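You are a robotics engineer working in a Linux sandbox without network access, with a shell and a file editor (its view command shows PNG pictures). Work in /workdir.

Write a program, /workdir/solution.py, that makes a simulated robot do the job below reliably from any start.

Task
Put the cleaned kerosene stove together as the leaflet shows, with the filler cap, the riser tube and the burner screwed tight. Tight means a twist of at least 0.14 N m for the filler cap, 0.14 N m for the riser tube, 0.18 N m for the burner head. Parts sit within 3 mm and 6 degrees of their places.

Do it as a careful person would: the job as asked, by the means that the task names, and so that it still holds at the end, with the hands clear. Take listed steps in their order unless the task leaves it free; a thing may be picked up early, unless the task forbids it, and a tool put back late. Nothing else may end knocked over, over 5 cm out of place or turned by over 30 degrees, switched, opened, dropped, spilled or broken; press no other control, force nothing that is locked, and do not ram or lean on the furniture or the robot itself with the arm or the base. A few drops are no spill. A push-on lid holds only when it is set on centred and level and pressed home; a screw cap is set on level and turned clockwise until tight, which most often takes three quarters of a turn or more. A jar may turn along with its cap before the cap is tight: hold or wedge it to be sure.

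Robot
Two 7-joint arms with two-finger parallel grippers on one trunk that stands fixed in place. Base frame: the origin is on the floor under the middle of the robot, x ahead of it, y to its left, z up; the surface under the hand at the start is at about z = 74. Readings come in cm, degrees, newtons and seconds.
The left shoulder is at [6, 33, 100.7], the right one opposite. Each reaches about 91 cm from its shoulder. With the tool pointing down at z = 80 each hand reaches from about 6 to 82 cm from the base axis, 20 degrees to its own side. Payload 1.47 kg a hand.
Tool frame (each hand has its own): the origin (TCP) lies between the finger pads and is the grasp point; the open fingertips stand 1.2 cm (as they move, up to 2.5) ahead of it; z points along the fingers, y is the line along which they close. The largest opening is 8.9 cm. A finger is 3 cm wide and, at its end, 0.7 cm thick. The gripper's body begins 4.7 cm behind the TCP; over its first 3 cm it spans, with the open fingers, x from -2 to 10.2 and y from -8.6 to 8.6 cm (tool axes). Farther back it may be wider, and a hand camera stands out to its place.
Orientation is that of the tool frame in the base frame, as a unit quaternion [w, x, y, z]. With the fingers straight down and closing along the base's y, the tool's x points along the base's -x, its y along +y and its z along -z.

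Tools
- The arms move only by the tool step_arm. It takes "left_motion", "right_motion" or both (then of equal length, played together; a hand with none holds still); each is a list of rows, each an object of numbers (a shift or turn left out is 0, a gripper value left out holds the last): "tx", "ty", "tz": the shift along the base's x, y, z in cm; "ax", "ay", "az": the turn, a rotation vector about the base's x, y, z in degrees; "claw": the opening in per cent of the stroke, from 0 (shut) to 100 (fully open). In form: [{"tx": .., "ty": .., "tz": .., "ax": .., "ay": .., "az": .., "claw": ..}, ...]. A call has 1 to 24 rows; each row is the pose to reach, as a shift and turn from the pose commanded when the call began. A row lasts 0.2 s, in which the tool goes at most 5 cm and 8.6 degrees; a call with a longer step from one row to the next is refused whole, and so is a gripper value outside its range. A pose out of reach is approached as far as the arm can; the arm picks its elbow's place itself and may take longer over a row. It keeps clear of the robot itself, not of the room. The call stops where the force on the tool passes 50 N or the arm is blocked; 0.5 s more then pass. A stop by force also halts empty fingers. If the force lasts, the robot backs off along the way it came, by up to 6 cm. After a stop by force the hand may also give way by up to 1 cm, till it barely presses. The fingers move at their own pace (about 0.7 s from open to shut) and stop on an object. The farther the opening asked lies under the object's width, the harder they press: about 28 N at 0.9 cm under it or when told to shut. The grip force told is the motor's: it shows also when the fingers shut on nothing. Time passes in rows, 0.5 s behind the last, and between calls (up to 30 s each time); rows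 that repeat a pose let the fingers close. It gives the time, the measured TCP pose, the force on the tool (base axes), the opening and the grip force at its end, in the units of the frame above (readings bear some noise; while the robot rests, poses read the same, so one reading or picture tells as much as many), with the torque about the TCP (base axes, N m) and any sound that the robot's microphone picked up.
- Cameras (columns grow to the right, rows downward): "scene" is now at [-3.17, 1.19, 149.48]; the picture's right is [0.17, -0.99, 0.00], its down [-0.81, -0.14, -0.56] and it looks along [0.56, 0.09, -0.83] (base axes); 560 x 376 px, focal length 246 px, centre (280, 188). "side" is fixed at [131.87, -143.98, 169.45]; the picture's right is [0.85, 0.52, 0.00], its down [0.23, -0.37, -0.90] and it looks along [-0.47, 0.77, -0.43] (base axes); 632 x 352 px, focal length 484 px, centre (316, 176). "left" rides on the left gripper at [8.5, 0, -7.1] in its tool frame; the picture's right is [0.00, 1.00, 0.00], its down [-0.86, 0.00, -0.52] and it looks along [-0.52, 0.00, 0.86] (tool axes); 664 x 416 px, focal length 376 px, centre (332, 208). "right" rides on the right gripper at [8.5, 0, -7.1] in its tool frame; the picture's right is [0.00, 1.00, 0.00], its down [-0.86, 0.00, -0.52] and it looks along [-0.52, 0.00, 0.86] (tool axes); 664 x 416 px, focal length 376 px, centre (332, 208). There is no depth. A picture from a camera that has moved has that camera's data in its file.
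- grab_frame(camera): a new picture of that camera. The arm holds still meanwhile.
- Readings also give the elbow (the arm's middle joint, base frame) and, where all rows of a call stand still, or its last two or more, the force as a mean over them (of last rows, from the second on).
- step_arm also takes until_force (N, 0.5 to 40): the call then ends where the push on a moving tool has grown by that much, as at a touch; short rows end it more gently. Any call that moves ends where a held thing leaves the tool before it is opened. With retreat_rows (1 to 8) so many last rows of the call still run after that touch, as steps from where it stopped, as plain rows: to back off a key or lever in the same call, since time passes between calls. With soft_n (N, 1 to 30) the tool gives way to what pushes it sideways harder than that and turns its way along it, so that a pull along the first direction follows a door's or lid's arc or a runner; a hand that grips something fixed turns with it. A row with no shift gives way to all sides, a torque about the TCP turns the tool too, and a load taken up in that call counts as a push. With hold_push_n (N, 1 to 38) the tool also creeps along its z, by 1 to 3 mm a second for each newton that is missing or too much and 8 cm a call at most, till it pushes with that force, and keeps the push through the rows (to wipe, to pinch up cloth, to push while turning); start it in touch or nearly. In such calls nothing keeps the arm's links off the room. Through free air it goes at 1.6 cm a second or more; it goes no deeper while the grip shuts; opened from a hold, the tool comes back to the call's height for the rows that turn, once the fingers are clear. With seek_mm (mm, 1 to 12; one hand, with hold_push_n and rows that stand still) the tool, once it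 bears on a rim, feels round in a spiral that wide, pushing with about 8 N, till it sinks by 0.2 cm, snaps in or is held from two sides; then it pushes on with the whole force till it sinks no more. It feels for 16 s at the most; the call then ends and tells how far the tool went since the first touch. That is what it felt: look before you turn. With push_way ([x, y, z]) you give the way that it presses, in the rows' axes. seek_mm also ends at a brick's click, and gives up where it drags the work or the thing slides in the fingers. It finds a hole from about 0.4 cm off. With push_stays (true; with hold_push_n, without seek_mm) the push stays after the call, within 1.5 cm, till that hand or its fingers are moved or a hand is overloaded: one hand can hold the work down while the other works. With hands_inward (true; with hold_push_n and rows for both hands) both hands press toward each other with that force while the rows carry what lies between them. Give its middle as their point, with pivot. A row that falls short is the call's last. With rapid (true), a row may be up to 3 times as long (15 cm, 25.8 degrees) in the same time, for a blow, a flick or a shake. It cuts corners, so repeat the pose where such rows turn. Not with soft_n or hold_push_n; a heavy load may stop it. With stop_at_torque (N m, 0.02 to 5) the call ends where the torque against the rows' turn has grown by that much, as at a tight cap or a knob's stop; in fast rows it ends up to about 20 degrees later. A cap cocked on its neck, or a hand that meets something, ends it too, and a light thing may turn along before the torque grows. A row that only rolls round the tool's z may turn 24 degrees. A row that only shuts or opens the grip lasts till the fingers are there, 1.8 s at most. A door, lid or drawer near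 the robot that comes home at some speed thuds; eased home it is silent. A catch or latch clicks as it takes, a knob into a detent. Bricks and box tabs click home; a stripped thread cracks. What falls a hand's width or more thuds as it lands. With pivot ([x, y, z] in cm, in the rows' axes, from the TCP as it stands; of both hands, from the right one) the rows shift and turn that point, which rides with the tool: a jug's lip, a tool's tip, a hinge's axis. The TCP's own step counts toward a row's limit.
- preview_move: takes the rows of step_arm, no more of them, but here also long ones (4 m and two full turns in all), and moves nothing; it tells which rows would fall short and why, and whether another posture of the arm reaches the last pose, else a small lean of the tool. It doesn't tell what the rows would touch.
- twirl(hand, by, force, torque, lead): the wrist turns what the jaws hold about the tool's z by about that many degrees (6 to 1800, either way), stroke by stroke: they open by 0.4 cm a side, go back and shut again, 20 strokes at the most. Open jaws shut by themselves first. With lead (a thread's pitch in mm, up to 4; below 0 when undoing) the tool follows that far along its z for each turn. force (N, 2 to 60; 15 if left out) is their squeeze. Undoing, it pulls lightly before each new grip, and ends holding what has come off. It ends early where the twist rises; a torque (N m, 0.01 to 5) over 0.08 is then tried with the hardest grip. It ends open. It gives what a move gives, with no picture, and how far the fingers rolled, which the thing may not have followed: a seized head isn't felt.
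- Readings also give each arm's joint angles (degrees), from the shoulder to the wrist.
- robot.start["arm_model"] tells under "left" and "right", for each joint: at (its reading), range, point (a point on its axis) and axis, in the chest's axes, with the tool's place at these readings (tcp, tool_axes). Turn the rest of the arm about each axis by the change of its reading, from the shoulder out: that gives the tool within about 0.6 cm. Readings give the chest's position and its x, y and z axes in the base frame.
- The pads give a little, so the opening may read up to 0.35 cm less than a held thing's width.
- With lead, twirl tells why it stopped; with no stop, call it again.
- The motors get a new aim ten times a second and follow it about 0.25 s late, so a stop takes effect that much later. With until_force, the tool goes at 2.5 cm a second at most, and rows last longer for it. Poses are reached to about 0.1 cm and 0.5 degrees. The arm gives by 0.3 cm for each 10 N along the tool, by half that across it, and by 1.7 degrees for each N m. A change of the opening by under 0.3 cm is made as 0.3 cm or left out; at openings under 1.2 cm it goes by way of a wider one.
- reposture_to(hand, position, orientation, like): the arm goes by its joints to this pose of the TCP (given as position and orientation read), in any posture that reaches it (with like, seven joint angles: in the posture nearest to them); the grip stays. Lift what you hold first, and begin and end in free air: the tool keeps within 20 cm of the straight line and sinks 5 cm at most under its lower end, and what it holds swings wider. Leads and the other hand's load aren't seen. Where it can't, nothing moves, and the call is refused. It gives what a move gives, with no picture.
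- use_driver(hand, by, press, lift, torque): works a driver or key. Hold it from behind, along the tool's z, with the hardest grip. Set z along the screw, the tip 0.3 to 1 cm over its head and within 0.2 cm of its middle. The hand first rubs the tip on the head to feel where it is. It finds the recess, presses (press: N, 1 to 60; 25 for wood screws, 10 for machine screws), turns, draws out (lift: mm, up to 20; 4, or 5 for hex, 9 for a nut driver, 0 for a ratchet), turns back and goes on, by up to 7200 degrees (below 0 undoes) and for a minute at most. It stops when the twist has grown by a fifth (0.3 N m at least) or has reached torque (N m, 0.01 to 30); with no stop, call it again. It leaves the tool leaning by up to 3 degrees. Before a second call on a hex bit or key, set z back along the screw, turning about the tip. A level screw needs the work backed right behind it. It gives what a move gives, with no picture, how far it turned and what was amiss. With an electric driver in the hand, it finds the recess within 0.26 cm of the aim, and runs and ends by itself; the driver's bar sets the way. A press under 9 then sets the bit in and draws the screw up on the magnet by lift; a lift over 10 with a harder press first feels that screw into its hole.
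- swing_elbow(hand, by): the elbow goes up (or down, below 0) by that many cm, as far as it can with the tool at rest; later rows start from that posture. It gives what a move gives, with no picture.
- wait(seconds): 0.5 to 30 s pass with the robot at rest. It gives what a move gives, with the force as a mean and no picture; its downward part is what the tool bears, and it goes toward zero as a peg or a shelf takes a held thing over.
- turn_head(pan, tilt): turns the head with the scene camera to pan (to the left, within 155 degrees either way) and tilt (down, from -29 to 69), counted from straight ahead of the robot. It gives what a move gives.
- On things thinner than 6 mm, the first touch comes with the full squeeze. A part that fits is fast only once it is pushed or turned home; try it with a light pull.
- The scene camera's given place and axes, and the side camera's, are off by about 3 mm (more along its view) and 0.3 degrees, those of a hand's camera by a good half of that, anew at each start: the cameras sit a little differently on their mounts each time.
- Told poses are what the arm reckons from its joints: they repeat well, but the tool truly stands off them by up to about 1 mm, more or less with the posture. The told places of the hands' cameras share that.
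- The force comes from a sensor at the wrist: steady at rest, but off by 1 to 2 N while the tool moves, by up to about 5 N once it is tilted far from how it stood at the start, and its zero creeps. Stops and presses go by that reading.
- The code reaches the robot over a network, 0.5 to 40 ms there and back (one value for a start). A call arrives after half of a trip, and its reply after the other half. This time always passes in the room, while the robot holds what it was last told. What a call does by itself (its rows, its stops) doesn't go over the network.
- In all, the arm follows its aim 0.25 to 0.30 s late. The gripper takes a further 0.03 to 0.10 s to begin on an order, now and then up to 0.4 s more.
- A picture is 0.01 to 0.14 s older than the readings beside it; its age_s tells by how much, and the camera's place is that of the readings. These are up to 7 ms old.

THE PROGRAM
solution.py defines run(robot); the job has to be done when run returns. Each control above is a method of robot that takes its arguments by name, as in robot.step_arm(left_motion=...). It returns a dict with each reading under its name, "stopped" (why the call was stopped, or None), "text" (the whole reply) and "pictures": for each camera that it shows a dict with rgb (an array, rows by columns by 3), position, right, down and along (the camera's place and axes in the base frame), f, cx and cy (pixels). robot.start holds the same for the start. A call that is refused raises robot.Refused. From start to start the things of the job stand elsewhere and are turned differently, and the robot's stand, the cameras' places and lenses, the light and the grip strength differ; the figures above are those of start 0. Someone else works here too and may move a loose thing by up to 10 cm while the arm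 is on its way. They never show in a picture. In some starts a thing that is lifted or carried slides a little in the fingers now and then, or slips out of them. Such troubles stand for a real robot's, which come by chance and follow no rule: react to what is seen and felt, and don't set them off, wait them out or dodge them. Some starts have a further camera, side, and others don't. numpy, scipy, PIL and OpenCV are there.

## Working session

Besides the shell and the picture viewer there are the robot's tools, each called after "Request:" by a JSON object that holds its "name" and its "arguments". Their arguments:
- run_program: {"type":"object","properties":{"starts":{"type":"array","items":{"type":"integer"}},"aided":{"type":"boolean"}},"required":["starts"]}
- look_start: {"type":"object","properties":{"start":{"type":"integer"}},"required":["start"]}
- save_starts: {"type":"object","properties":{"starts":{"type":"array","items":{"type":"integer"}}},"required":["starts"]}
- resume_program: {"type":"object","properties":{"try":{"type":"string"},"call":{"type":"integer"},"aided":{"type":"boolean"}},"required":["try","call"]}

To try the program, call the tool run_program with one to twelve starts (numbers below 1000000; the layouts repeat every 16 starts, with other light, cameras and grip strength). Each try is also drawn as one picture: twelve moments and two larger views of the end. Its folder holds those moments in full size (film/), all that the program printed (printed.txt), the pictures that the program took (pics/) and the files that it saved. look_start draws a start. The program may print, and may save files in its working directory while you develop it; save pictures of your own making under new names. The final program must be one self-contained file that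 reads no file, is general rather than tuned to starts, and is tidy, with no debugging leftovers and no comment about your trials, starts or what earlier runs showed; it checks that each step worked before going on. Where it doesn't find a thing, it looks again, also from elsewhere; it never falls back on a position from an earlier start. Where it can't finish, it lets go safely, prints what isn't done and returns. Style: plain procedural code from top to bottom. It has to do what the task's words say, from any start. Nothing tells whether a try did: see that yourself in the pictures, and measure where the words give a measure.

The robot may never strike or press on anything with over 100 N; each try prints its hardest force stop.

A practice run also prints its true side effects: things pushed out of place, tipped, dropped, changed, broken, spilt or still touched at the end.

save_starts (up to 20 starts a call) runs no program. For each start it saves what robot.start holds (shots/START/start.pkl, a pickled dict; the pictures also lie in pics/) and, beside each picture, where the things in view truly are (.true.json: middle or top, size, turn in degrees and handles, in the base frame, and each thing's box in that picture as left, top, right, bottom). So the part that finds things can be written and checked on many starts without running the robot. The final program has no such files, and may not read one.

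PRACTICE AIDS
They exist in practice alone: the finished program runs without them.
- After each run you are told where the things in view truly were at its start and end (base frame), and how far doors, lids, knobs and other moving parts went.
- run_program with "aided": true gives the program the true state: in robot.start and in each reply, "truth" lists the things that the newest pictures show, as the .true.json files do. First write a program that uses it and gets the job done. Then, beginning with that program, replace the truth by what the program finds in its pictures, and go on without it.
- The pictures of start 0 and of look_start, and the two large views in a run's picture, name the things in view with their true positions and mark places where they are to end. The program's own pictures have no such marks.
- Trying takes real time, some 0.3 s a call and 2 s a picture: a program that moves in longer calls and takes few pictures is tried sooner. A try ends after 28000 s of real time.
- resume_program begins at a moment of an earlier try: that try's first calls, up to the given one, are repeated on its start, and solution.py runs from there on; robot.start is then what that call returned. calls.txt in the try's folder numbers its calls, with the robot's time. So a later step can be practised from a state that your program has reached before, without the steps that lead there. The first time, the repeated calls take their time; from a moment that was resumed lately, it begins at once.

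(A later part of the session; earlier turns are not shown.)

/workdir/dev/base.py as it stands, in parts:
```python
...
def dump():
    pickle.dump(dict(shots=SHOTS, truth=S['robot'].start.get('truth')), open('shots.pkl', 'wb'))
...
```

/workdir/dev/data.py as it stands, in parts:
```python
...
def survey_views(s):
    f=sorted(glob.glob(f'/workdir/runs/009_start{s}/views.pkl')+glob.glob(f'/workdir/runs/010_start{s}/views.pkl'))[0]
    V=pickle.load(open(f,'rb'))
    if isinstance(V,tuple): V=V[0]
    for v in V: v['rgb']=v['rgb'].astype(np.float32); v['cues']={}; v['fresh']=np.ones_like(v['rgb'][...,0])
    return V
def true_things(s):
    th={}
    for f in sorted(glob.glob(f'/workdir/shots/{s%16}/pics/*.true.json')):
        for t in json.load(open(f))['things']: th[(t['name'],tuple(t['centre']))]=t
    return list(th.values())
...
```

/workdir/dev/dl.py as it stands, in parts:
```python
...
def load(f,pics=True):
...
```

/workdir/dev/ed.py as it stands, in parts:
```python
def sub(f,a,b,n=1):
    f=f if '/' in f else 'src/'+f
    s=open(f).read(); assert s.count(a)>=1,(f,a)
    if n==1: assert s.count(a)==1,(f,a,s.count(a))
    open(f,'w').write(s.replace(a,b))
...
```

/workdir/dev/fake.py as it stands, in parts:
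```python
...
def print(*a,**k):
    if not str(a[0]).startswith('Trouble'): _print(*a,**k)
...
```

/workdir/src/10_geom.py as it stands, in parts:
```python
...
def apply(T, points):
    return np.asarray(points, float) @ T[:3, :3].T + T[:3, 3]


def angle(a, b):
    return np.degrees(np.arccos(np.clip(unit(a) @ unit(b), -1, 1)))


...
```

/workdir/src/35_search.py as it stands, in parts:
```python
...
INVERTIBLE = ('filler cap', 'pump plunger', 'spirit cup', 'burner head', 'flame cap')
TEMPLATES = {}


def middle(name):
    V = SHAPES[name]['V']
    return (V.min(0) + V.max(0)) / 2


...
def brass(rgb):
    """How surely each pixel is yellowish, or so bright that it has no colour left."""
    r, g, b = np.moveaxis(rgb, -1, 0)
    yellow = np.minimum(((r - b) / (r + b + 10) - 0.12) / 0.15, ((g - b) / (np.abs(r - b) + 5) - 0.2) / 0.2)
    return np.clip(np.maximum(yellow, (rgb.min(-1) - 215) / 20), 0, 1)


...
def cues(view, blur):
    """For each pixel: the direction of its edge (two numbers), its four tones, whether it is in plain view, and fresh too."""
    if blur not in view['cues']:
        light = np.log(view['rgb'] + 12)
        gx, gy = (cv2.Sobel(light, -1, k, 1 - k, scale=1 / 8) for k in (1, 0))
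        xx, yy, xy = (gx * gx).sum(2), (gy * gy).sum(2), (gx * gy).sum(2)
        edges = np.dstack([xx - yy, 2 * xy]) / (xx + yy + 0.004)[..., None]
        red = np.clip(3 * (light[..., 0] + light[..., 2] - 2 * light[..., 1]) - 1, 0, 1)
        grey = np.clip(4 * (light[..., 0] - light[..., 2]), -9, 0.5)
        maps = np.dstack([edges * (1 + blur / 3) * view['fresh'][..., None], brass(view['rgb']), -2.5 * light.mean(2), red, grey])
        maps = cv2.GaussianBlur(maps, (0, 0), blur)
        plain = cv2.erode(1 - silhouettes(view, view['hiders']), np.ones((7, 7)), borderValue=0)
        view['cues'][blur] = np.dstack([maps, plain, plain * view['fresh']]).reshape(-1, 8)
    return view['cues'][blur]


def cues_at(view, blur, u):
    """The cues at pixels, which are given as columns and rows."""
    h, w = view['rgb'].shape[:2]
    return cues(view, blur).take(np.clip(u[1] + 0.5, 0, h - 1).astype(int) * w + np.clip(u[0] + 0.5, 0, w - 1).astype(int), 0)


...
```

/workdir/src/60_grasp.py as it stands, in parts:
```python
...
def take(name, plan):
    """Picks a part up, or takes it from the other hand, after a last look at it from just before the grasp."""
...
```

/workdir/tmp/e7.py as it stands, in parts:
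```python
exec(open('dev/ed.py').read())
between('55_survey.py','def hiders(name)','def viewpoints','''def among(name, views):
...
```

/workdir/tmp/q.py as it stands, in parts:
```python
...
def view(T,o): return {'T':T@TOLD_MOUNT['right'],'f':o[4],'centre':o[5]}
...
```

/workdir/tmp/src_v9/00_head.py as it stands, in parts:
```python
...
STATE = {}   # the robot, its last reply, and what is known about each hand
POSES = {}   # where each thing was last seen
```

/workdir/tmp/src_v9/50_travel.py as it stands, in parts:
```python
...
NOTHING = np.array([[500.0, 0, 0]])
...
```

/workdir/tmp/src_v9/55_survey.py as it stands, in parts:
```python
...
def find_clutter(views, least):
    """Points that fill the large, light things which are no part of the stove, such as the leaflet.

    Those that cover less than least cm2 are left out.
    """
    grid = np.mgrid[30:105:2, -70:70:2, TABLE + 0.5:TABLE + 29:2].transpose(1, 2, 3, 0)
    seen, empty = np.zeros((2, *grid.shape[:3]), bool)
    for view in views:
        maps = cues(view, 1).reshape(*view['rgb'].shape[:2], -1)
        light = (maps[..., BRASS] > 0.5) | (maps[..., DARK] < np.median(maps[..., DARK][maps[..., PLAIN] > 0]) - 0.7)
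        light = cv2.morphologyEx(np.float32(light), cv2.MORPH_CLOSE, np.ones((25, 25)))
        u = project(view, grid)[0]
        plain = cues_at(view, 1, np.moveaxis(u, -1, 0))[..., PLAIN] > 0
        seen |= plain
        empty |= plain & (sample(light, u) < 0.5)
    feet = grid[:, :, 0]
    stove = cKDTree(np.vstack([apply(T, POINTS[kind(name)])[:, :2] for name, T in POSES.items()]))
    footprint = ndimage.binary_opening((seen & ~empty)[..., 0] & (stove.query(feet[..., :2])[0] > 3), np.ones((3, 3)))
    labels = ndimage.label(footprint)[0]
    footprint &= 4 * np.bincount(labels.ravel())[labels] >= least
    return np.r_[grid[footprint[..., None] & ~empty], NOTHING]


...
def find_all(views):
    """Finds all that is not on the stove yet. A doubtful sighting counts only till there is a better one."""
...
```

View /workdir/runs/035_start164/film.png

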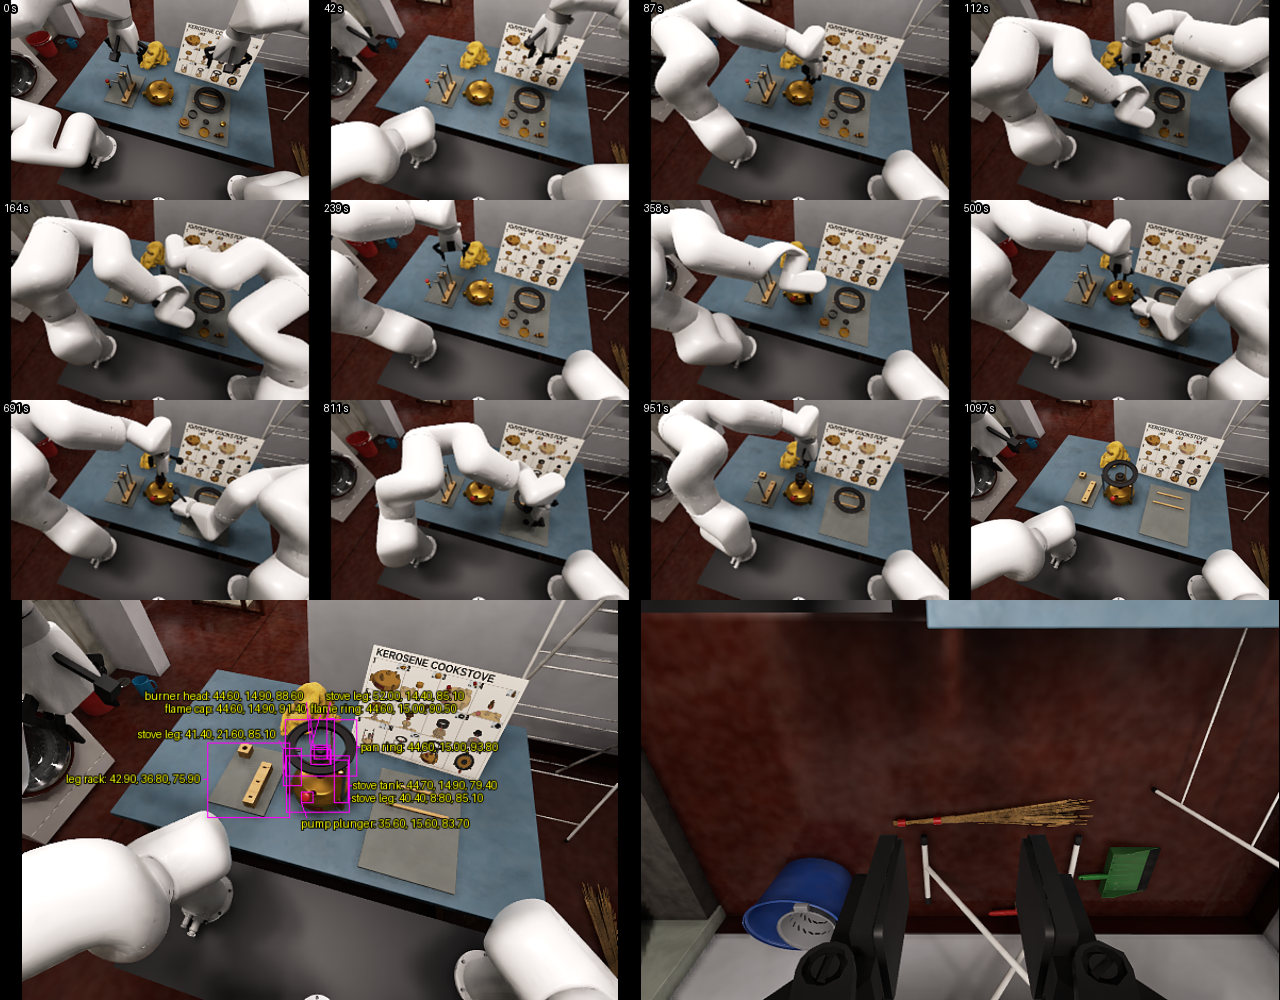

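```bash
cd /workdir && export OMP_NUM_THREADS=1 && cat > tmp/reg.py <<'E'
exec(open('/workdir/dev/data.py').read())
out={}
for s in eval(sys.argv[1]):
    POSES.clear(); STATE.update(clutter=NOTHING,mounted=[],taken=set(),fallen={},left={'load':None},right={'load':None})
    def note(name,merit):
        t=[t for t in true_things(s) if name in t['name']]
        e=np.linalg.norm((apply(POSES[name], middle(name))-t[0]['centre'])[:2]) if t else -1; dt=angle(POSES[name][:3,2],Z)-t[0]['tilt'] if t else 0
        out[s,name]=(merit,e,dt)
    t0=time.time(); find_all(survey_views(s)); out[s,'clutter']=(len(STATE['clutter']),time.time()-t0,0)
pickle.dump(out,open(sys.argv[2],'wb'))
E
(python3 tmp/reg.py "range(0,16,2)" tmp/regA0.pkl & python3 tmp/reg.py "range(1,16,2)" tmp/regA1.pkl; wait)
python3 - <<'E'
exec(open('dev/ed.py').read())
f='src/35_search.py'
sub(f,"TEMPLATES = {}\n","CUE_STEP = np.float32(1 / 30)   # cues are kept as bytes, in steps of this size\nTEMPLATES = {}\n")
sub(f,"brass(view['rgb']), -2.5 * light.mean(2), red, grey])","brass(view['rgb']), 10 - 2.5 * light.mean(2), red, grey])")
sub(f,"""        view['cues'][blur] = np.dstack([maps, plain, plain * view['fresh']]).reshape(-1, 8)
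""","""        maps = np.dstack([maps, plain, plain * view['fresh']]) / CUE_STEP
        view['cues'][blur] = np.clip(maps.round(), -127, 127).astype(np.int8).reshape(-1, 8)
""")
sub(f,"""    return cues(view, blur).take(np.clip(u[1] + 0.5, 0, h - 1).astype(int) * w + np.clip(u[0] + 0.5, 0, w - 1).astype(int), 0)
""","""    index = np.clip(u[1] + 0.5, 0, h - 1).astype(int) * w + np.clip(u[0] + 0.5, 0, w - 1).astype(int)
    return cues(view, blur).take(index, 0) * CUE_STEP
""")
sub('src/55_survey.py',"maps = cues(view, 1).reshape(*view['rgb'].shape[:2], -1)","maps = cues_at(view, 1, np.indices(view['fresh'].shape)[::-1])")
E
python3 tmp/mem.py | tail -3
```

```text
flame ring 0.66 rss 251 anon 199 peak 274 MB traced now/peak [67, 102]
pump plunger 0.56 rss 251 anon 199 peak 274 MB traced now/peak [67, 78]
rss 251 anon 199 peak 274 MB 35.02562499046326 [[3, 2, 1, 6]]
```

```bash
cd /workdir && export OMP_NUM_THREADS=1 && (python3 tmp/reg.py "range(0,16,2)" tmp/regB0.pkl & python3 tmp/reg.py "range(1,16,2)" tmp/regB1.pkl; wait); python3 - <<'E'
import pickle,numpy as np
A,B=({**pickle.load(open(f'/workdir/tmp/reg{x}0.pkl','rb')),**pickle.load(open(f'/workdir/tmp/reg{x}1.pkl','rb'))} for x in 'AB')
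K=[k for k in A if k[1]!='clutter']; print(len(K),len([k for k in B if k[1]!='clutter']))
for D in (A,B): print('mean merit %.3f mean err %.3f max err %.2f time %.0f'%(np.mean([D[k][0] for k in K]),np.mean([D[k][1] for k in K]),max(D[k][1] for k in K),np.mean([D[k][1] for k in D if k[1]=='clutter'])))
for k in sorted(K):
    if abs(A[k][0]-B[k][0])>0.05 or max(A[k][1],B[k][1])>0.45 or max(abs(A[k][2]),abs(B[k][2]))>9: print(k,np.round(A[k],2),np.round(B[k],2))
print([(A[k][0],B[k][0]) for k in sorted(A) if k[1]=='clutter'])
E
```

```text
176 176
mean merit 0.619 mean err 0.102 max err 1.12 time 27
mean merit 0.619 mean err 0.096 max err 0.32 time 28
(6, 'pump plunger') [ 0.52  1.12 18.19] [0.5  0.16 0.1 ]
[(3714, 3713), (3709, 3709), (3419, 3419), (2558, 2558), (5009, 4961), (2316, 2315), (3343, 3343), (2003, 2002), (3800, 3785), (4902, 4877), (1983, 1983), (3580, 3580), (2886, 2886), (4555, 4555), (4719, 4718), (3178, 3177)]
```

Request:
{"name": "run_program", "arguments": {"starts": [170,171,172,173,174,175,176,177,178,179,185]}}

```text
start 170: the program ran to its end; ended at 1014 s after 534 calls; force stops 0; side effects: none; picture: runs/036_start170/film.png
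truly, at the start (base frame, cm): stove tank middle [53.4, 9.7, 79.4], turned 0.0 degrees; spirit cup middle [38.5, -20.0, 75.4], turned -90.0 degrees; flame ring middle [48.6, -6.4, 75.5], turned -173.0 degrees; flame cap middle [46.0, -21.0, 75.9], turned -90.0 degrees; pump plunger middle [61.7, 45.0, 77.6], turned -49.0 degrees; stove leg middle [43.5, 29.1, 84.3], turned -89.0 degrees; stove leg middle [49.0, 29.3, 84.3], turned -89.0 degrees; stove leg middle [54.5, 29.4, 84.3], turned -89.0 degrees; pan ring middle [59.0, -20.0, 76.1], turned -90.0 degrees; filler cap middle [43.1, -32.0, 75.6], turned 89.0 degrees; riser tube middle [39.2, -26.1, 76.1], turned 32.0 degrees; burner head middle [36.3, -10.2, 77.2], turned 79.0 degrees; burner parts board middle [51.5, -20.0, 74.8], turned -90.0 degrees; leg rack middle [51.9, 31.3, 75.9], turned -89.0 degrees
truly, at the end (base frame, cm): stove tank middle [53.3, 9.7, 79.4], turned 0.0 degrees; spirit cup middle [53.3, 9.7, 86.4], turned -58.0 degrees; flame ring middle [53.4, 9.6, 90.5], turned -137.0 degrees; flame cap middle [53.3, 9.7, 91.4], turned -62.0 degrees; pump plunger middle [53.4, 0.7, 83.7], turned 162.0 degrees; stove leg middle [46.9, 5.9, 85.1], turned -150.0 degrees; stove leg middle [53.3, 17.2, 85.1], turned 90.0 degrees; stove leg middle [59.9, 6.1, 85.1], turned -30.0 degrees; pan ring middle [53.4, 9.7, 93.8], turned -68.0 degrees; filler cap middle [58.5, 12.7, 82.2], turned 109.0 degrees; riser tube middle [53.3, 9.7, 84.8], turned -176.0 degrees; burner head middle [53.3, 9.7, 88.6], turned 91.0 degrees
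The stove is put together.

start 171: the program ran to its end; ended at 652 s after 312 calls; force stops 0; side effects: ks pump is still touched; picture: runs/036_start171/film.png
truly, at the start (base frame, cm): stove tank middle [34.9, 11.3, 79.4], turned -89.0 degrees; spirit cup middle [26.6, -22.5, 75.4], turned -13.0 degrees; flame ring middle [37.0, -12.5, 75.7], turned -90.0 degrees; flame cap middle [35.2, -22.6, 75.9], turned -49.0 degrees; pump plunger middle [57.6, 41.0, 75.1], turned -80.0 degrees; stove leg middle [33.8, 30.2, 84.3], turned -86.0 degrees; stove leg middle [39.3, 30.6, 84.3], turned -86.0 degrees; stove leg middle [44.8, 30.9, 84.3], turned -86.0 degrees; pan ring middle [49.0, -20.0, 76.1], turned -90.0 degrees; filler cap middle [36.0, -31.1, 75.6], turned 150.0 degrees; riser tube middle [29.3, -29.2, 76.1], turned 29.0 degrees; burner head middle [45.0, -4.3, 76.1], turned -132.0 degrees; burner parts board middle [41.5, -20.0, 74.8], turned -90.0 degrees; leg rack middle [42.2, 32.8, 75.9], turned -86.0 degrees; yellow school t-shirt middle [72.9, 22.0, 77.5], its own corners (two of the hem, then the upper outer ends) [[64.8, 22.5, 74.2], [72.4, 24.3, 74.1], [74.5, 12.2, 74.1], [66.8, 29.3, 74.3]], the middle of its top edge [82.1, 16.7, 74.2], 17% lying open
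truly, at the end (base frame, cm): stove tank middle [35.9, 11.3, 79.4], turned -89.0 degrees; spirit cup middle [26.6, -22.5, 75.4], turned -13.0 degrees; flame ring middle [37.0, -12.5, 75.7], turned -90.0 degrees; flame cap middle [35.2, -22.6, 75.9], turned -49.0 degrees; pump plunger middle [8.8, 9.2, 75.1], turned -75.0 degrees; stove leg middle [33.8, 30.2, 84.3], turned -86.0 degrees; stove leg middle [39.3, 30.6, 84.3], turned -86.0 degrees; stove leg middle [44.8, 30.9, 84.3], turned -86.0 degrees; pan ring middle [49.0, -20.0, 76.1], turned -90.0 degrees; filler cap middle [39.0, 6.1, 82.2], turned -177.0 degrees; riser tube middle [29.3, -29.2, 76.1], turned 29.0 degrees; burner head middle [45.0, -4.3, 76.1], turned -132.0 degrees
Trouble: the pump plunger did not go in.
Trouble: the pump plunger does not sit in its place.
Trouble: the pump plunger was not found.
Trouble: the pump plunger was not found.
Trouble: the right hand did not get through.
Trouble: the pump plunger was not found.
Trouble: the pump plunger was not found.
Not done: pump plunger, riser tube, spirit cup, burner head, flame ring, flame cap, first leg, second leg, third leg, pan ring.

start 172: the program ran to its end; ended at 940 s after 520 calls; force stops 0; side effects: none; picture: runs/036_start172/film.png
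truly, at the start (base frame, cm): stove tank middle [44.9, 11.2, 79.4], turned -6.0 degrees; spirit cup middle [38.5, -15.0, 75.4], turned -90.0 degrees; flame ring middle [64.6, -1.3, 75.4], turned 172.0 degrees; flame cap middle [45.6, -15.0, 75.9], turned 154.0 degrees; pump plunger middle [64.4, 49.3, 77.6], turned -57.0 degrees; stove leg middle [44.6, 32.1, 84.3], turned -86.0 degrees; stove leg middle [50.1, 32.5, 84.3], turned -86.0 degrees; stove leg middle [55.5, 32.9, 84.3], turned -86.0 degrees; pan ring middle [59.0, -15.0, 76.1], turned -90.0 degrees; filler cap middle [46.0, -24.0, 75.6], turned -90.0 degrees; riser tube middle [38.5, -23.5, 77.1], turned -90.0 degrees; burner head middle [36.8, -6.9, 77.2], turned -109.0 degrees; leg rack middle [52.9, 34.8, 75.9], turned -86.0 degrees; burner parts board middle [51.5, -15.0, 74.8], turned -90.0 degrees; yellow school t-shirt middle [82.9, 27.0, 77.5], its own corners (two of the hem, then the upper outer ends) [[74.8, 27.5, 74.2], [82.4, 29.3, 74.1], [84.5, 17.2, 74.1], [76.8, 34.3, 74.3]], the middle of its top edge [92.1, 21.7, 74.2], 17% lying open
truly, at the end (base frame, cm): stove tank middle [44.8, 11.2, 79.4], turned -6.0 degrees; spirit cup middle [44.9, 11.1, 86.4], turned -61.0 degrees; flame ring middle [44.9, 11.1, 90.5], turned -160.0 degrees; flame cap middle [44.8, 11.1, 91.4], turned 166.0 degrees; pump plunger middle [43.8, 2.2, 83.7], turned -133.0 degrees; stove leg middle [38.0, 8.2, 85.1], turned -157.0 degrees; stove leg middle [45.7, 18.6, 85.1], turned 84.0 degrees; stove leg middle [50.8, 6.7, 85.1], turned -37.0 degrees; pan ring middle [44.9, 11.1, 93.8], turned -89.0 degrees; filler cap middle [50.3, 13.6, 82.2], turned -57.0 degrees; burner head middle [44.8, 11.2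, 88.6], turned -93.0 degrees
The stove is put together.

start 173: the program ran to its end; ended at 983 s after 228 calls; force stops 0; side effects: ks riser is still touched; picture: runs/036_start173/film.png
truly, at the start (base frame, cm): stove tank middle [45.1, 1.4, 79.4], turned -90.0 degrees; spirit cup middle [27.3, -24.1, 75.4], turned -91.0 degrees; flame ring middle [36.0, -16.8, 75.7], turned -91.0 degrees; flame cap middle [34.8, -25.2, 75.9], turned -91.0 degrees; pump plunger middle [36.9, 33.5, 78.4], turned 85.0 degrees; stove leg middle [30.9, 25.9, 84.3], turned -106.0 degrees; stove leg middle [36.2, 24.4, 84.3], turned -106.0 degrees; stove leg middle [41.4, 22.8, 84.3], turned -106.0 degrees; pan ring middle [47.8, -24.5, 76.1], turned -91.0 degrees; filler cap middle [33.4, -31.3, 75.6], turned -156.0 degrees; riser tube middle [27.2, -32.6, 77.1], turned -91.0 degrees; burner head middle [30.4, -3.6, 76.5], turned -106.0 degrees; leg rack middle [39.6, 25.5, 75.9], turned -106.0 degrees; burner parts board middle [40.3, -24.4, 74.8], turned -91.0 degrees; yellow school t-shirt middle [72.9, 17.0, 77.5], its own corners (two of the hem, then the upper outer ends) [[64.8, 17.5, 74.2], [72.4, 19.3, 74.1], [74.5, 7.2, 74.1], [66.8, 24.3, 74.3]], the middle of its top edge [82.1, 11.7, 74.2], 17% lying open; stove leaflet middle [73.0, -29.0, 87.3], turned -102.0 degrees
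truly, at the end (base frame, cm): stove tank middle [45.2, 1.3, 79.4], turned -91.0 degrees; spirit cup middle [27.3, -24.1, 75.4], turned -91.0 degrees; flame ring middle [36.0, -16.8, 75.7], turned -91.0 degrees; flame cap middle [34.8, -25.2, 75.9], turned -91.0 degrees; pump plunger middle [36.1, 1.4, 83.7], turned -101.0 degrees; stove leg middle [30.9, 25.9, 84.3], turned -106.0 degrees; stove leg middle [36.2, 24.4, 84.3], turned -106.0 degrees; stove leg middle [41.4, 22.8, 84.3], turned -106.0 degrees; pan ring middle [47.8, -24.5, 76.1], turned -91.0 degrees; filler cap middle [48.1, -3.9, 82.2], turned -153.0 degrees; riser tube middle [27.1, -32.6, 83.1], turned -92.0 degrees; burner head middle [32.3, 3.4, 76.5], turned -95.0 degrees; burner parts board middle [40.3, -24.4, 74.8], turned -91.0 degrees
Trouble: the left hand did not get through.
Trouble: the left hand did not get through.
Trouble: the left hand did not get through.
Trouble: the left hand did not get through.
Trouble: the left hand did not get through.
Trouble: the left hand did not get through.
Trouble: the left hand did not get through.
Trouble: the left hand did not get through.
Trouble: the left hand did not get through.
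Trouble: the left hand did not get through.
Not done: riser tube, spirit cup, burner head, flame ring, flame cap, first leg, second leg, third leg, pan ring.

start 174: the program ran to its end; ended at 1242 s after 659 calls; force stops 0; side effects: none; picture: runs/036_start174/film.png
truly, at the start (base frame, cm): stove tank middle [35.6, 13.9, 79.4], turned 3.0 degrees; spirit cup middle [25.2, -15.2, 75.4], turned 155.0 degrees; flame ring middle [44.0, -1.5, 75.5], turned 2.0 degrees; flame cap middle [36.0, -16.0, 75.9], turned -90.0 degrees; pump plunger middle [40.0, 39.1, 78.4], turned -175.0 degrees; stove leg middle [37.9, 33.4, 84.3], turned -87.0 degrees; stove leg middle [43.4, 33.8, 84.3], turned -87.0 degrees; stove leg middle [48.9, 34.1, 84.3], turned -87.0 degrees; pan ring middle [49.0, -15.0, 76.1], turned -90.0 degrees; filler cap middle [34.3, -22.2, 75.6], turned 71.0 degrees; riser tube middle [30.4, -28.4, 75.6], turned -50.0 degrees; burner head middle [33.4, -2.8, 77.2], turned -127.0 degrees; burner parts board middle [41.5, -15.0, 74.8], turned -90.0 degrees; leg rack middle [46.3, 36.0, 75.9], turned -87.0 degrees; stove leaflet middle [73.5, -16.9, 87.3], turned -103.0 degrees; yellow school t-shirt middle [72.9, 27.0, 77.5], its own corners (two of the hem, then the upper outer ends) [[64.8, 27.5, 74.2], [72.4, 29.3, 74.1], [74.5, 17.2, 74.1], [66.8, 34.3, 74.3]], the middle of its top edge [82.1, 21.7, 74.2], 17% lying open
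truly, at the end (base frame, cm): stove tank middle [35.7, 13.9, 79.4], turned 2.0 degrees; spirit cup middle [35.7, 13.7, 86.4], turned 169.0 degrees; flame ring middle [35.7, 13.7, 90.5], turned 22.0 degrees; flame cap middle [35.6, 13.7, 91.4], turned 16.0 degrees; pump plunger middle [36.0, 4.8, 83.7], turned 145.0 degrees; stove leg middle [29.4, 9.7, 85.1], turned -148.0 degrees; stove leg middle [35.4, 21.3, 85.1], turned 92.0 degrees; stove leg middle [42.3, 10.3, 85.1], turned -28.0 degrees; pan ring middle [35.7, 13.7, 93.8], turned -14.0 degrees; filler cap middle [40.7, 17.0, 82.2], turned 29.0 degrees; riser tube middle [35.7, 13.8, 84.8], turned -163.0 degrees; burner head middle [35.7, 13.8, 88.6], turned 140.0 degrees
Trouble: the left hand did not get through.
Trouble: the burner head is no longer where it was seen.
Trouble: the burner head is no longer where it was seen.
Trouble: the burner head is no longer where it was seen.
Trouble: the burner head is no longer where it was seen.
Trouble: the burner head is no longer where it was seen.
Trouble: the flame cap is not seen in the fingers.
Trouble: the flame cap is not seen in the fingers.
Trouble: the flame cap is not seen in the fingers.
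Trouble: the pan ring is no longer where it was seen.
The stove is put together.

start 175: the program ran to its end; ended at 1059 s after 531 calls; force stops 0; side effects: none; picture: runs/036_start175/film.png
truly, at the start (base frame, cm): stove tank middle [50.4, 4.8, 79.4], turned 78.0 degrees; spirit cup middle [38.5, -25.0, 75.4], turned -90.0 degrees; flame ring middle [62.2, -11.5, 75.5], turned 12.0 degrees; flame cap middle [46.0, -26.0, 75.9], turned -90.0 degrees; pump plunger middle [61.0, 39.2, 77.6], turned -157.0 degrees; stove leg middle [45.3, 24.5, 84.3], turned -90.0 degrees; stove leg middle [50.8, 24.5, 84.3], turned -90.0 degrees; stove leg middle [56.3, 24.6, 84.3], turned -90.0 degrees; pan ring middle [59.0, -25.0, 76.1], turned -90.0 degrees; filler cap middle [44.4, -30.9, 75.6], turned -89.0 degrees; riser tube middle [41.1, -39.4, 75.3], turned -40.0 degrees; burner head middle [33.8, -10.2, 76.1], turned 128.0 degrees; leg rack middle [53.8, 26.6, 75.9], turned -90.0 degrees; burner parts board middle [51.5, -25.0, 74.8], turned -90.0 degrees
truly, at the end (base frame, cm): stove tank middle [50.1, 4.8, 79.4], turned 77.0 degrees; spirit cup middle [50.2, 4.7, 86.4], turned -64.0 degrees; flame ring middle [50.2, 4.8, 90.5], turned 117.0 degrees; flame cap middle [50.1, 4.7, 91.4], turned -53.0 degrees; pump plunger middle [58.9, 2.7, 83.7], turned -125.0 degrees; stove leg middle [52.3, -2.5, 85.1], turned -73.0 degrees; stove leg middle [42.9, 6.5, 85.1], turned 167.0 degrees; stove leg middle [55.1, 10.3, 85.1], turned 47.0 degrees; pan ring middle [50.3, 4.7, 93.8], turned -45.0 degrees; filler cap middle [48.4, 10.5, 82.2], turned -78.0 degrees; riser tube middle [50.2, 4.7, 84.8], turned 40.0 degrees; burner head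 middle [50.2, 4.7, 88.6], turned 127.0 degrees
The stove is put together.

start 176: the program ran to its end; ended at 1016 s after 524 calls; force stops 0; side effects: none; picture: runs/036_start176/film.png
truly, at the start (base frame, cm): stove tank middle [49.3, 11.9, 79.4], turned 89.0 degrees; spirit cup middle [32.8, -14.8, 75.4], turned -91.0 degrees; flame ring middle [41.4, -7.4, 75.7], turned -91.0 degrees; flame cap middle [40.3, -15.9, 75.9], turned -91.0 degrees; pump plunger middle [60.0, 46.7, 77.6], turned -107.0 degrees; stove leg middle [35.8, 32.6, 84.3], turned -85.0 degrees; stove leg middle [41.3, 33.0, 84.3], turned -85.0 degrees; stove leg middle [46.8, 33.5, 84.3], turned -85.0 degrees; pan ring middle [53.3, -15.1, 76.1], turned -91.0 degrees; filler cap middle [38.5, -20.6, 75.6], turned -174.0 degrees; riser tube middle [32.1, -26.6, 76.1], turned 3.0 degrees; burner head middle [32.9, -6.3, 77.2], turned -91.0 degrees; leg rack middle [44.1, 35.3, 75.9], turned -85.0 degrees; burner parts board middle [45.8, -15.0, 74.8], turned -91.0 degrees; yellow school t-shirt middle [77.9, 27.0, 77.5], its own corners (two of the hem, then the upper outer ends) [[69.8, 27.5, 74.2], [77.4, 29.3, 74.1], [79.5, 17.2, 74.1], [71.8, 34.3, 74.3]], the middle of its top edge [87.1, 21.7, 74.2], 17% lying open
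truly, at the end (base frame, cm): stove tank middle [49.1, 11.8, 79.4], turned 89.0 degrees; spirit cup middle [49.2, 11.7, 86.4], turned -15.0 degrees; flame ring middle [49.2, 11.7, 90.5], turned -91.0 degrees; flame cap middle [49.1, 11.7, 91.4], turned -42.0 degrees; pump plunger middle [58.2, 11.6, 83.7], turned -72.0 degrees; stove leg middle [52.7, 5.2, 85.1], turned -61.0 degrees; stove leg middle [41.7, 12.0, 85.1], turned 179.0 degrees; stove leg middle [53.0, 18.3, 85.1], turned 59.0 degrees; pan ring middle [49.1, 11.7, 93.8], turned -65.0 degrees; filler cap middle [46.2, 17.0, 82.2], turned -128.0 degrees; riser tube middle [49.2, 11.8, 84.8], turned -83.0 degrees; burner head middle [49.2, 11.8, 88.6], turned -80.0 degrees
The stove is put together.

start 177: the program ran to its end; ended at 1112 s after 563 calls; force stops 0; side effects: none; picture: runs/036_start177/film.png
truly, at the start (base frame, cm): stove tank middle [43.2, 1.7, 79.4], turned 2.0 degrees; spirit cup middle [34.4, -26.3, 75.4], turned -64.0 degrees; flame ring middle [42.0, -17.5, 75.7], turned -90.0 degrees; flame cap middle [41.0, -26.0, 75.9], turned -90.0 degrees; pump plunger middle [32.7, 32.9, 77.6], turned -111.0 degrees; stove leg middle [44.6, 23.9, 84.3], turned -76.0 degrees; stove leg middle [50.0, 25.2, 84.3], turned -76.0 degrees; stove leg middle [55.3, 26.5, 84.3], turned -76.0 degrees; pan ring middle [54.0, -25.0, 76.1], turned -90.0 degrees; filler cap middle [41.0, -34.0, 75.6], turned -90.0 degrees; riser tube middle [34.2, -42.7, 75.2], turned 67.0 degrees; burner head middle [33.4, -14.2, 77.2], turned 45.0 degrees; burner parts board middle [46.5, -25.0, 74.8], turned -90.0 degrees; stove leaflet middle [79.2, -32.1, 87.3], turned -102.0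 degrees; leg rack middle [52.4, 27.9, 75.9], turned -76.0 degrees
truly, at the end (base frame, cm): stove tank middle [43.1, 1.7, 79.4], turned 2.0 degrees; spirit cup middle [43.1, 1.6, 86.4], turned -54.0 degrees; flame ring middle [43.1, 1.7, 90.5], turned 4.0 degrees; flame cap middle [43.0, 1.6, 91.4], turned -59.0 degrees; pump plunger middle [43.3, -7.3, 83.7], turned 107.0 degrees; stove leg middle [36.8, -2.2, 85.1], turned -148.0 degrees; stove leg middle [42.7, 9.1, 85.1], turned 92.0 degrees; stove leg middle [49.7, -1.7, 85.1], turned -28.0 degrees; pan ring middle [43.1, 1.7, 93.8], turned -55.0 degrees; filler cap middle [48.2, 4.8, 82.2], turned -44.0 degrees; riser tube middle [43.1, 1.7, 84.8], turned -86.0 degrees; burner head middle [43.1, 1.7, 88.6], turned 20.0 degrees
Trouble: the filler cap slipped out of the fingers.
The stove is put together.

start 178: the program ran to its end; ended at 1018 s after 538 calls; force stops 0; side effects: none; picture: runs/036_start178/film.png
truly, at the start (base frame, cm): stove tank middle [47.4, 9.6, 79.4], turned -101.0 degrees; spirit cup middle [33.5, -20.0, 75.4], turned -90.0 degrees; flame ring middle [46.3, -6.6, 75.5], turned -74.0 degrees; flame cap middle [40.3, -22.9, 75.9], turned 136.0 degrees; pump plunger middle [42.2, 36.2, 78.4], turned 59.0 degrees; stove leg middle [37.5, 29.7, 84.3], turned -84.0 degrees; stove leg middle [43.0, 30.3, 84.3], turned -84.0 degrees; stove leg middle [48.4, 30.8, 84.3], turned -84.0 degrees; pan ring middle [54.0, -20.0, 76.1], turned -90.0 degrees; filler cap middle [41.0, -29.0, 75.6], turned -90.0 degrees; riser tube middle [33.5, -28.5, 77.1], turned -90.0 degrees; burner head middle [37.7, -11.4, 77.2], turned 28.0 degrees; leg rack middle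 [45.7, 32.6, 75.9], turned -84.0 degrees; burner parts board middle [46.5, -20.0, 74.8], turned -90.0 degrees; stove leaflet middle [78.0, -24.0, 87.3], turned -102.0 degrees; yellow school t-shirt middle [77.9, 22.0, 77.5], its own corners (two of the hem, then the upper outer ends) [[69.8, 22.5, 74.2], [77.4, 24.3, 74.1], [79.5, 12.2, 74.1], [71.8, 29.3, 74.3]], the middle of its top edge [87.1, 16.7, 74.2], 17% lying open
truly, at the end (base frame, cm): stove tank middle [47.6, 9.4, 79.4], turned -101.0 degrees; spirit cup middle [47.5, 9.3, 86.4], turned -49.0 degrees; flame ring middle [47.6, 9.3, 90.5], turned -27.0 degrees; flame cap middle [47.6, 9.4, 91.4], turned 157.0 degrees; pump plunger middle [38.7, 11.2, 83.7], turned -78.0 degrees; stove leg middle [45.1, 16.5, 85.1], turned 109.0 degrees; stove leg middle [54.9, 7.9, 85.1], turned -11.0 degrees; stove leg middle [42.6, 3.8, 85.1], turned -131.0 degrees; pan ring middle [47.5, 9.4, 93.8], turned -63.0 degrees; filler cap middle [49.5, 3.7, 82.2], turned -36.0 degrees; riser tube middle [47.6, 9.4, 84.8], turned -77.0 degrees; burner head middle [47.6, 9.4, 88.6], turned 20.0 degrees
Trouble: the riser tube is no longer where it was seen.
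The stove is put together.

start 179: the program ran to its end; ended at 1048 s after 535 calls; force stops 0; side effects: none; picture: runs/036_start179/film.png
truly, at the start (base frame, cm): stove tank middle [51.4, 10.1, 79.4], turned -176.0 degrees; spirit cup middle [37.4, -24.3, 75.4], turned -162.0 degrees; flame ring middle [48.0, -6.4, 75.5], turned -100.0 degrees; flame cap middle [43.9, -21.1, 75.9], turned -88.0 degrees; pump plunger middle [40.8, 36.2, 78.4], turned 58.0 degrees; stove leg middle [43.9, 29.8, 84.3], turned -85.0 degrees; stove leg middle [49.4, 30.3, 84.3], turned -85.0 degrees; stove leg middle [54.9, 30.8, 84.3], turned -85.0 degrees; pan ring middle [56.8, -19.7, 76.1], turned -88.0 degrees; filler cap middle [44.1, -29.1, 75.6], turned -88.0 degrees; riser tube middle [39.1, -37.0, 75.4], turned 95.0 degrees; burner head middle [39.9, -8.6, 77.2], turned 164.0 degrees; burner parts board middle [49.3, -19.9, 74.8], turned -88.0 degrees; leg rack middle [52.2, 32.6, 75.9], turned -85.0 degrees; stove leaflet middle [83.0, -24.2, 87.3], turned -102.0 degrees
truly, at the end (base frame, cm): stove tank middle [51.5, 10.1, 79.4], turned -175.0 degrees; spirit cup middle [51.5, 10.0, 86.4], turned -145.0 degrees; flame ring middle [51.5, 10.0, 90.5], turned -53.0 degrees; flame cap middle [51.5, 10.1, 91.4], turned -47.0 degrees; pump plunger middle [50.8, 19.1, 83.7], turned -152.0 degrees; stove leg middle [57.6, 14.4, 85.1], turned 35.0 degrees; stove leg middle [52.1, 2.7, 85.1], turned -85.0 degrees; stove leg middle [44.7, 13.3, 85.1], turned 155.0 degrees; pan ring middle [51.3, 10.1, 93.8], turned -60.0 degrees; filler cap middle [46.5, 6.7, 82.2], turned -37.0 degrees; riser tube middle [51.5, 10.1, 84.8], turned 44.0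 degrees; burner head middle [51.5, 10.1, 88.6], turned -175.0 degrees
The stove is put together.

start 185: the program ran to its end; ended at 990 s after 531 calls; force stops 0; side effects: none; picture: runs/036_start185/film.png
truly, at the start (base frame, cm): stove tank middle [42.3, 12.6, 79.4], turned 177.0 degrees; spirit cup middle [27.6, -13.3, 75.4], turned -93.0 degrees; flame ring middle [35.2, -5.2, 75.7], turned 84.0 degrees; flame cap middle [31.3, -25.5, 75.9], turned 70.0 degrees; pump plunger middle [52.1, 48.1, 75.3], turned 179.0 degrees; stove leg middle [39.9, 34.1, 84.3], turned -89.0 degrees; stove leg middle [45.4, 34.3, 84.3], turned -89.0 degrees; stove leg middle [50.9, 34.4, 84.3], turned -89.0 degrees; pan ring middle [48.0, -14.5, 76.1], turned -93.0 degrees; filler cap middle [34.8, -19.9, 75.6], turned 126.0 degrees; riser tube middle [29.5, -19.7, 76.2], turned -83.0 degrees; burner head middle [26.1, -1.4, 77.2], turned -159.0 degrees; leg rack middle [48.3, 36.4, 75.9], turned -89.0 degrees; burner parts board middle [40.5, -14.0, 74.8], turned -93.0 degrees; yellow school t-shirt middle [72.9, 27.0, 77.5], its own corners (two of the hem, then the upper outer ends) [[64.8, 27.5, 74.2], [72.4, 29.3, 74.1], [74.5, 17.2, 74.1], [66.8, 34.3, 74.3]], the middle of its top edge [82.1, 21.7, 74.2], 17% lying open; stove leaflet middle [74.1, -19.4, 87.3], turned -102.0 degrees
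truly, at the end (base frame, cm): stove tank middle [42.2, 12.5, 79.4], turned 177.0 degrees; spirit cup middle [42.2, 12.5, 86.4], turned 15.0 degrees; flame ring middle [42.2, 12.5, 90.5], turned 110.0 degrees; flame cap middle [42.1, 12.6, 91.4], turned 105.0 degrees; pump plunger middle [42.7, 21.6, 83.7], turned -143.0 degrees; stove leg middle [48.7, 16.0, 85.1], turned 27.0 degrees; stove leg middle [41.7, 5.2, 85.1], turned -93.0 degrees; stove leg middle [35.8, 16.5, 85.1], turned 147.0 degrees; pan ring middle [42.1, 12.6, 93.8], turned -46.0 degrees; filler cap middle [36.8, 9.9, 82.2], turned 140.0 degrees; riser tube middle [42.2, 12.6, 84.8], turned -124.0 degrees; burner head middle [42.2, 12.6, 88.6], turned -139.0 degrees
The stove is put together.
```

View /workdir/runs/036_start171/film.png

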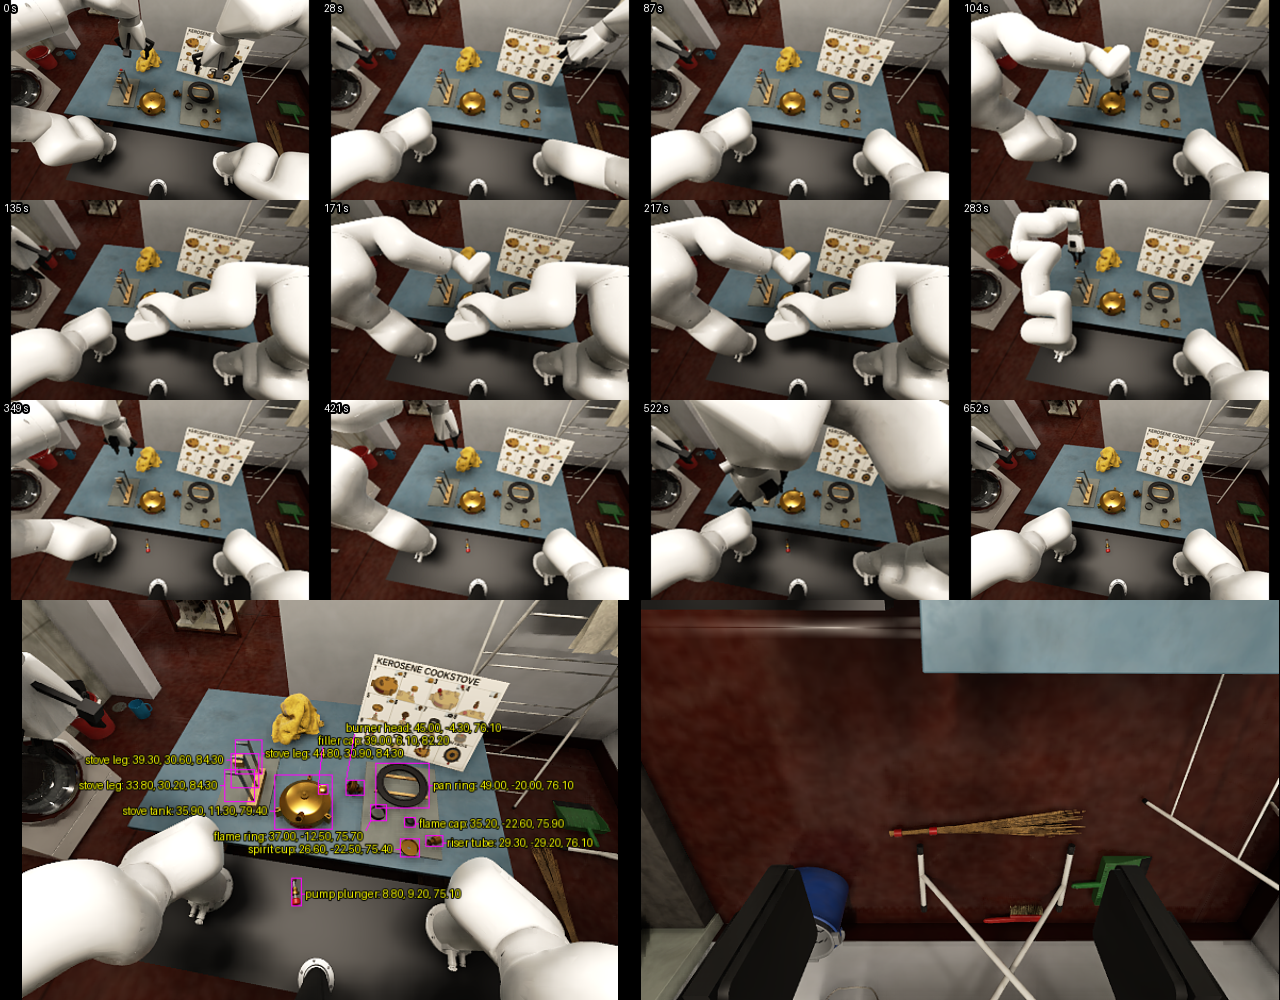

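View /workdir/runs/036_start173/film.png

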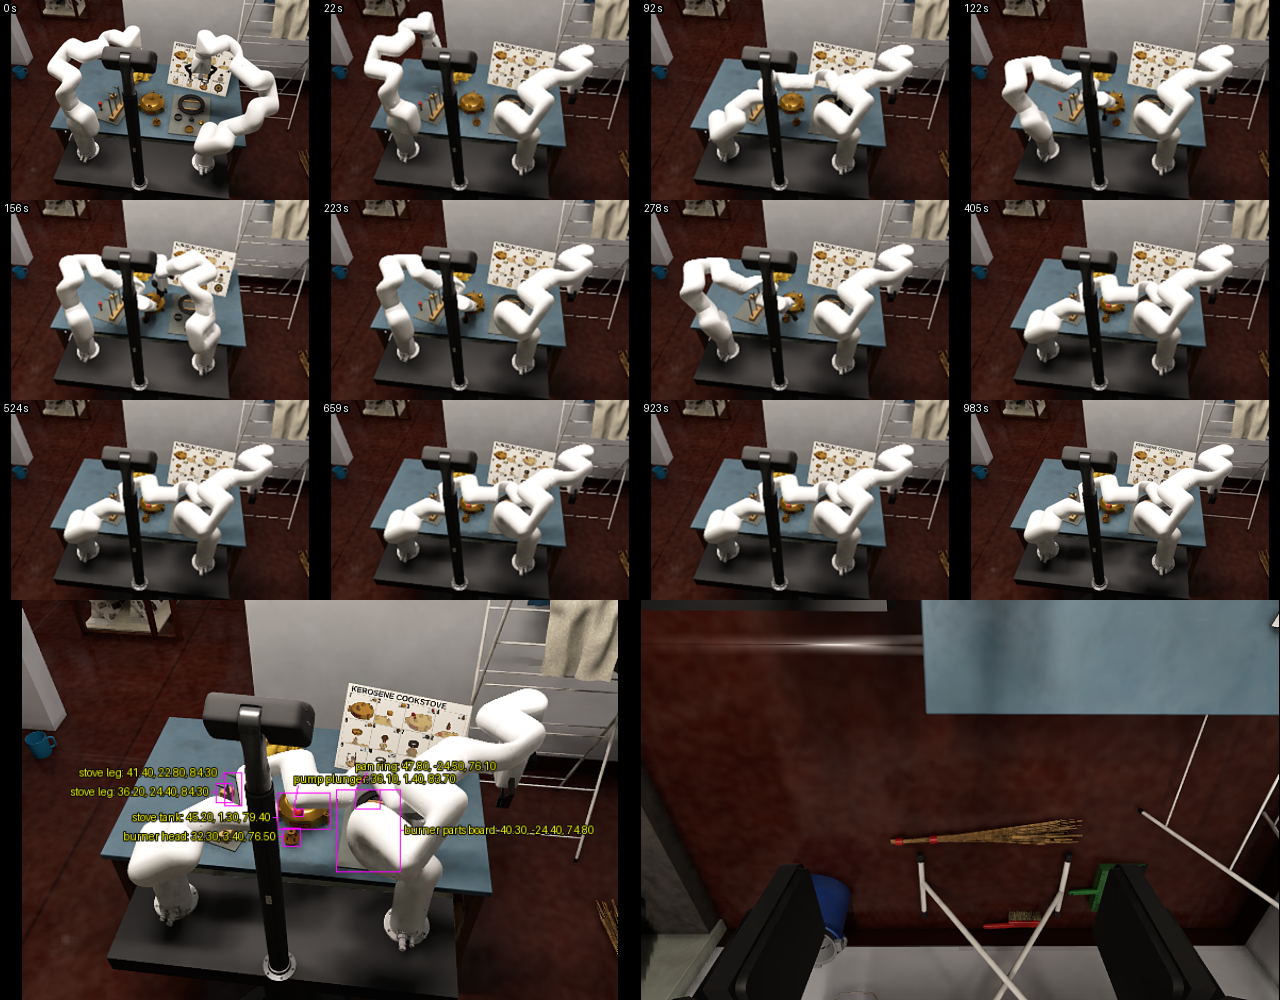

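```bash
cd /workdir; ls runs/036_start171/pics | grep png | tr '\n' ' ' | cut -c1-1500; echo; sed -n '120,200p' runs/036_start171/calls.txt | awk '{printf "%s:%s ",$1,substr($4,1,4)}'; echo; sed -n '180,230p' runs/036_start173/calls.txt | awk '{printf "%s:%s:%s ",$1,$2,substr($4,1,4)}'; cat runs/036_start171/pics/$(ls runs/036_start171/pics | grep json | tail -1)
```

```text
000_left.png 000_right.png 000_scene.png 006_left.png 009_left.png 013_left.png 017_left.png 021_right.png 025_right.png 028_right.png 032_right.png 035_right.png 037_right.png 044_left.png 052_left.png 054_left.png 067_right.png 075_left.png 078_left.png 135_right.png 137_right.png 142_left.png 146_left.png 150_left.png 161_left.png 165_left.png 176_left.png 180_left.png 187_left.png 190_left.png 192_left.png 194_left.png 196_left.png 198_left.png 200_left.png 204_left.png 207_left.png 210_left.png 213_right.png 217_right.png 220_right.png 223_right.png 226_right.png 228_right.png 232_left.png 235_left.png 238_left.png 242_left.png 245_right.png 248_right.png 251_right.png 255_right.png 257_right.png 259_right.png 263_left.png 267_left.png 270_left.png 273_left.png 276_right.png 279_right.png 283_right.png 286_right.png 293_right.png 295_right.png 299_left.png 302_left.png 306_left.png 309_left.png 312_right.png 315_right.png 318_right.png 321_right.png 324_right.png 326_right.png 330_left.png 333_left.png 336_left.png 339_left.png 343_right.png 346_right.png 349_right.png 352_right.png 

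120:step 121:grab 122:repo 123:step 124:grab 125:step 126:step 127:step 128:step 129:step 130:repo 131:repo 132:repo 133:step 134:grab 135:step 136:repo 137:step 138:grab 139:repo 140:step 141:step 142:step 143:step 144:step 145:step 146:repo 147:step 148:grab 149:repo 150:step 151:grab 152:step 153:step 154:step 155:step 156:repo 157:step 158:grab 159:repo 160:grab 161:repo 162:grab 163:repo 164:grab 165:repo 166:grab 167:repo 168:grab 169:repo 170:grab 171:repo 172:step 173:grab 174:repo 175:step 176:grab 177:repo 178:step 179:grab 180:repo 181:repo 182:grab 183:repo 184:step 185:grab 186:repo 187:step 188:grab 189:repo 190:step 191:grab 192:repo 193:grab 194:repo 195:grab 196:repo 197:repo 198:repo 199:grab 200:repo 
180:550.8:step 181:560.1:step 182:571.5:step 183:580.4:step 184:589.6:step 185:598.0:step 186:606.0:step 187:614.8:step 188:623.6:step 189:634.7:step 190:643.2:step 191:651.6:step 192:659.1:step 193:667.0:step 194:676.0:step 195:685.5:step 196:697.2:step 197:705.0:step 198:713.5:step 199:722.3:step 200:730.8:step 201:738.6:step 202:747.1:step 203:757.8:step 204:765.9:step 205:773.9:step 206:780.7:step 207:788.0:step 208:795.5:step 209:803.9:step 210:815.0:step 211:824.1:step 212:831.4:step 213:838.9:step 214:846.0:step 215:854.9:step 216:864.0:step 217:875.1:step 218:883.1:step 219:892.9:step 220:902.3:step 221:912.7:step 222:922.9:step 223:933.3:step 224:946.1:step 225:956.3:step 226:966.1:step 227:974.9:step 228:983.5:step {"position": [42.14, -3.38, 115.64], "right": [0.6404, 0.7681, -0.0025], "down": [0.7116, -0.5921, 0.3783], "along": [0.289, -0.2441, -0.9257], "f": 375.6, "cx": 332.0, "cy": 208.0, "age_s": 0.026}
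```

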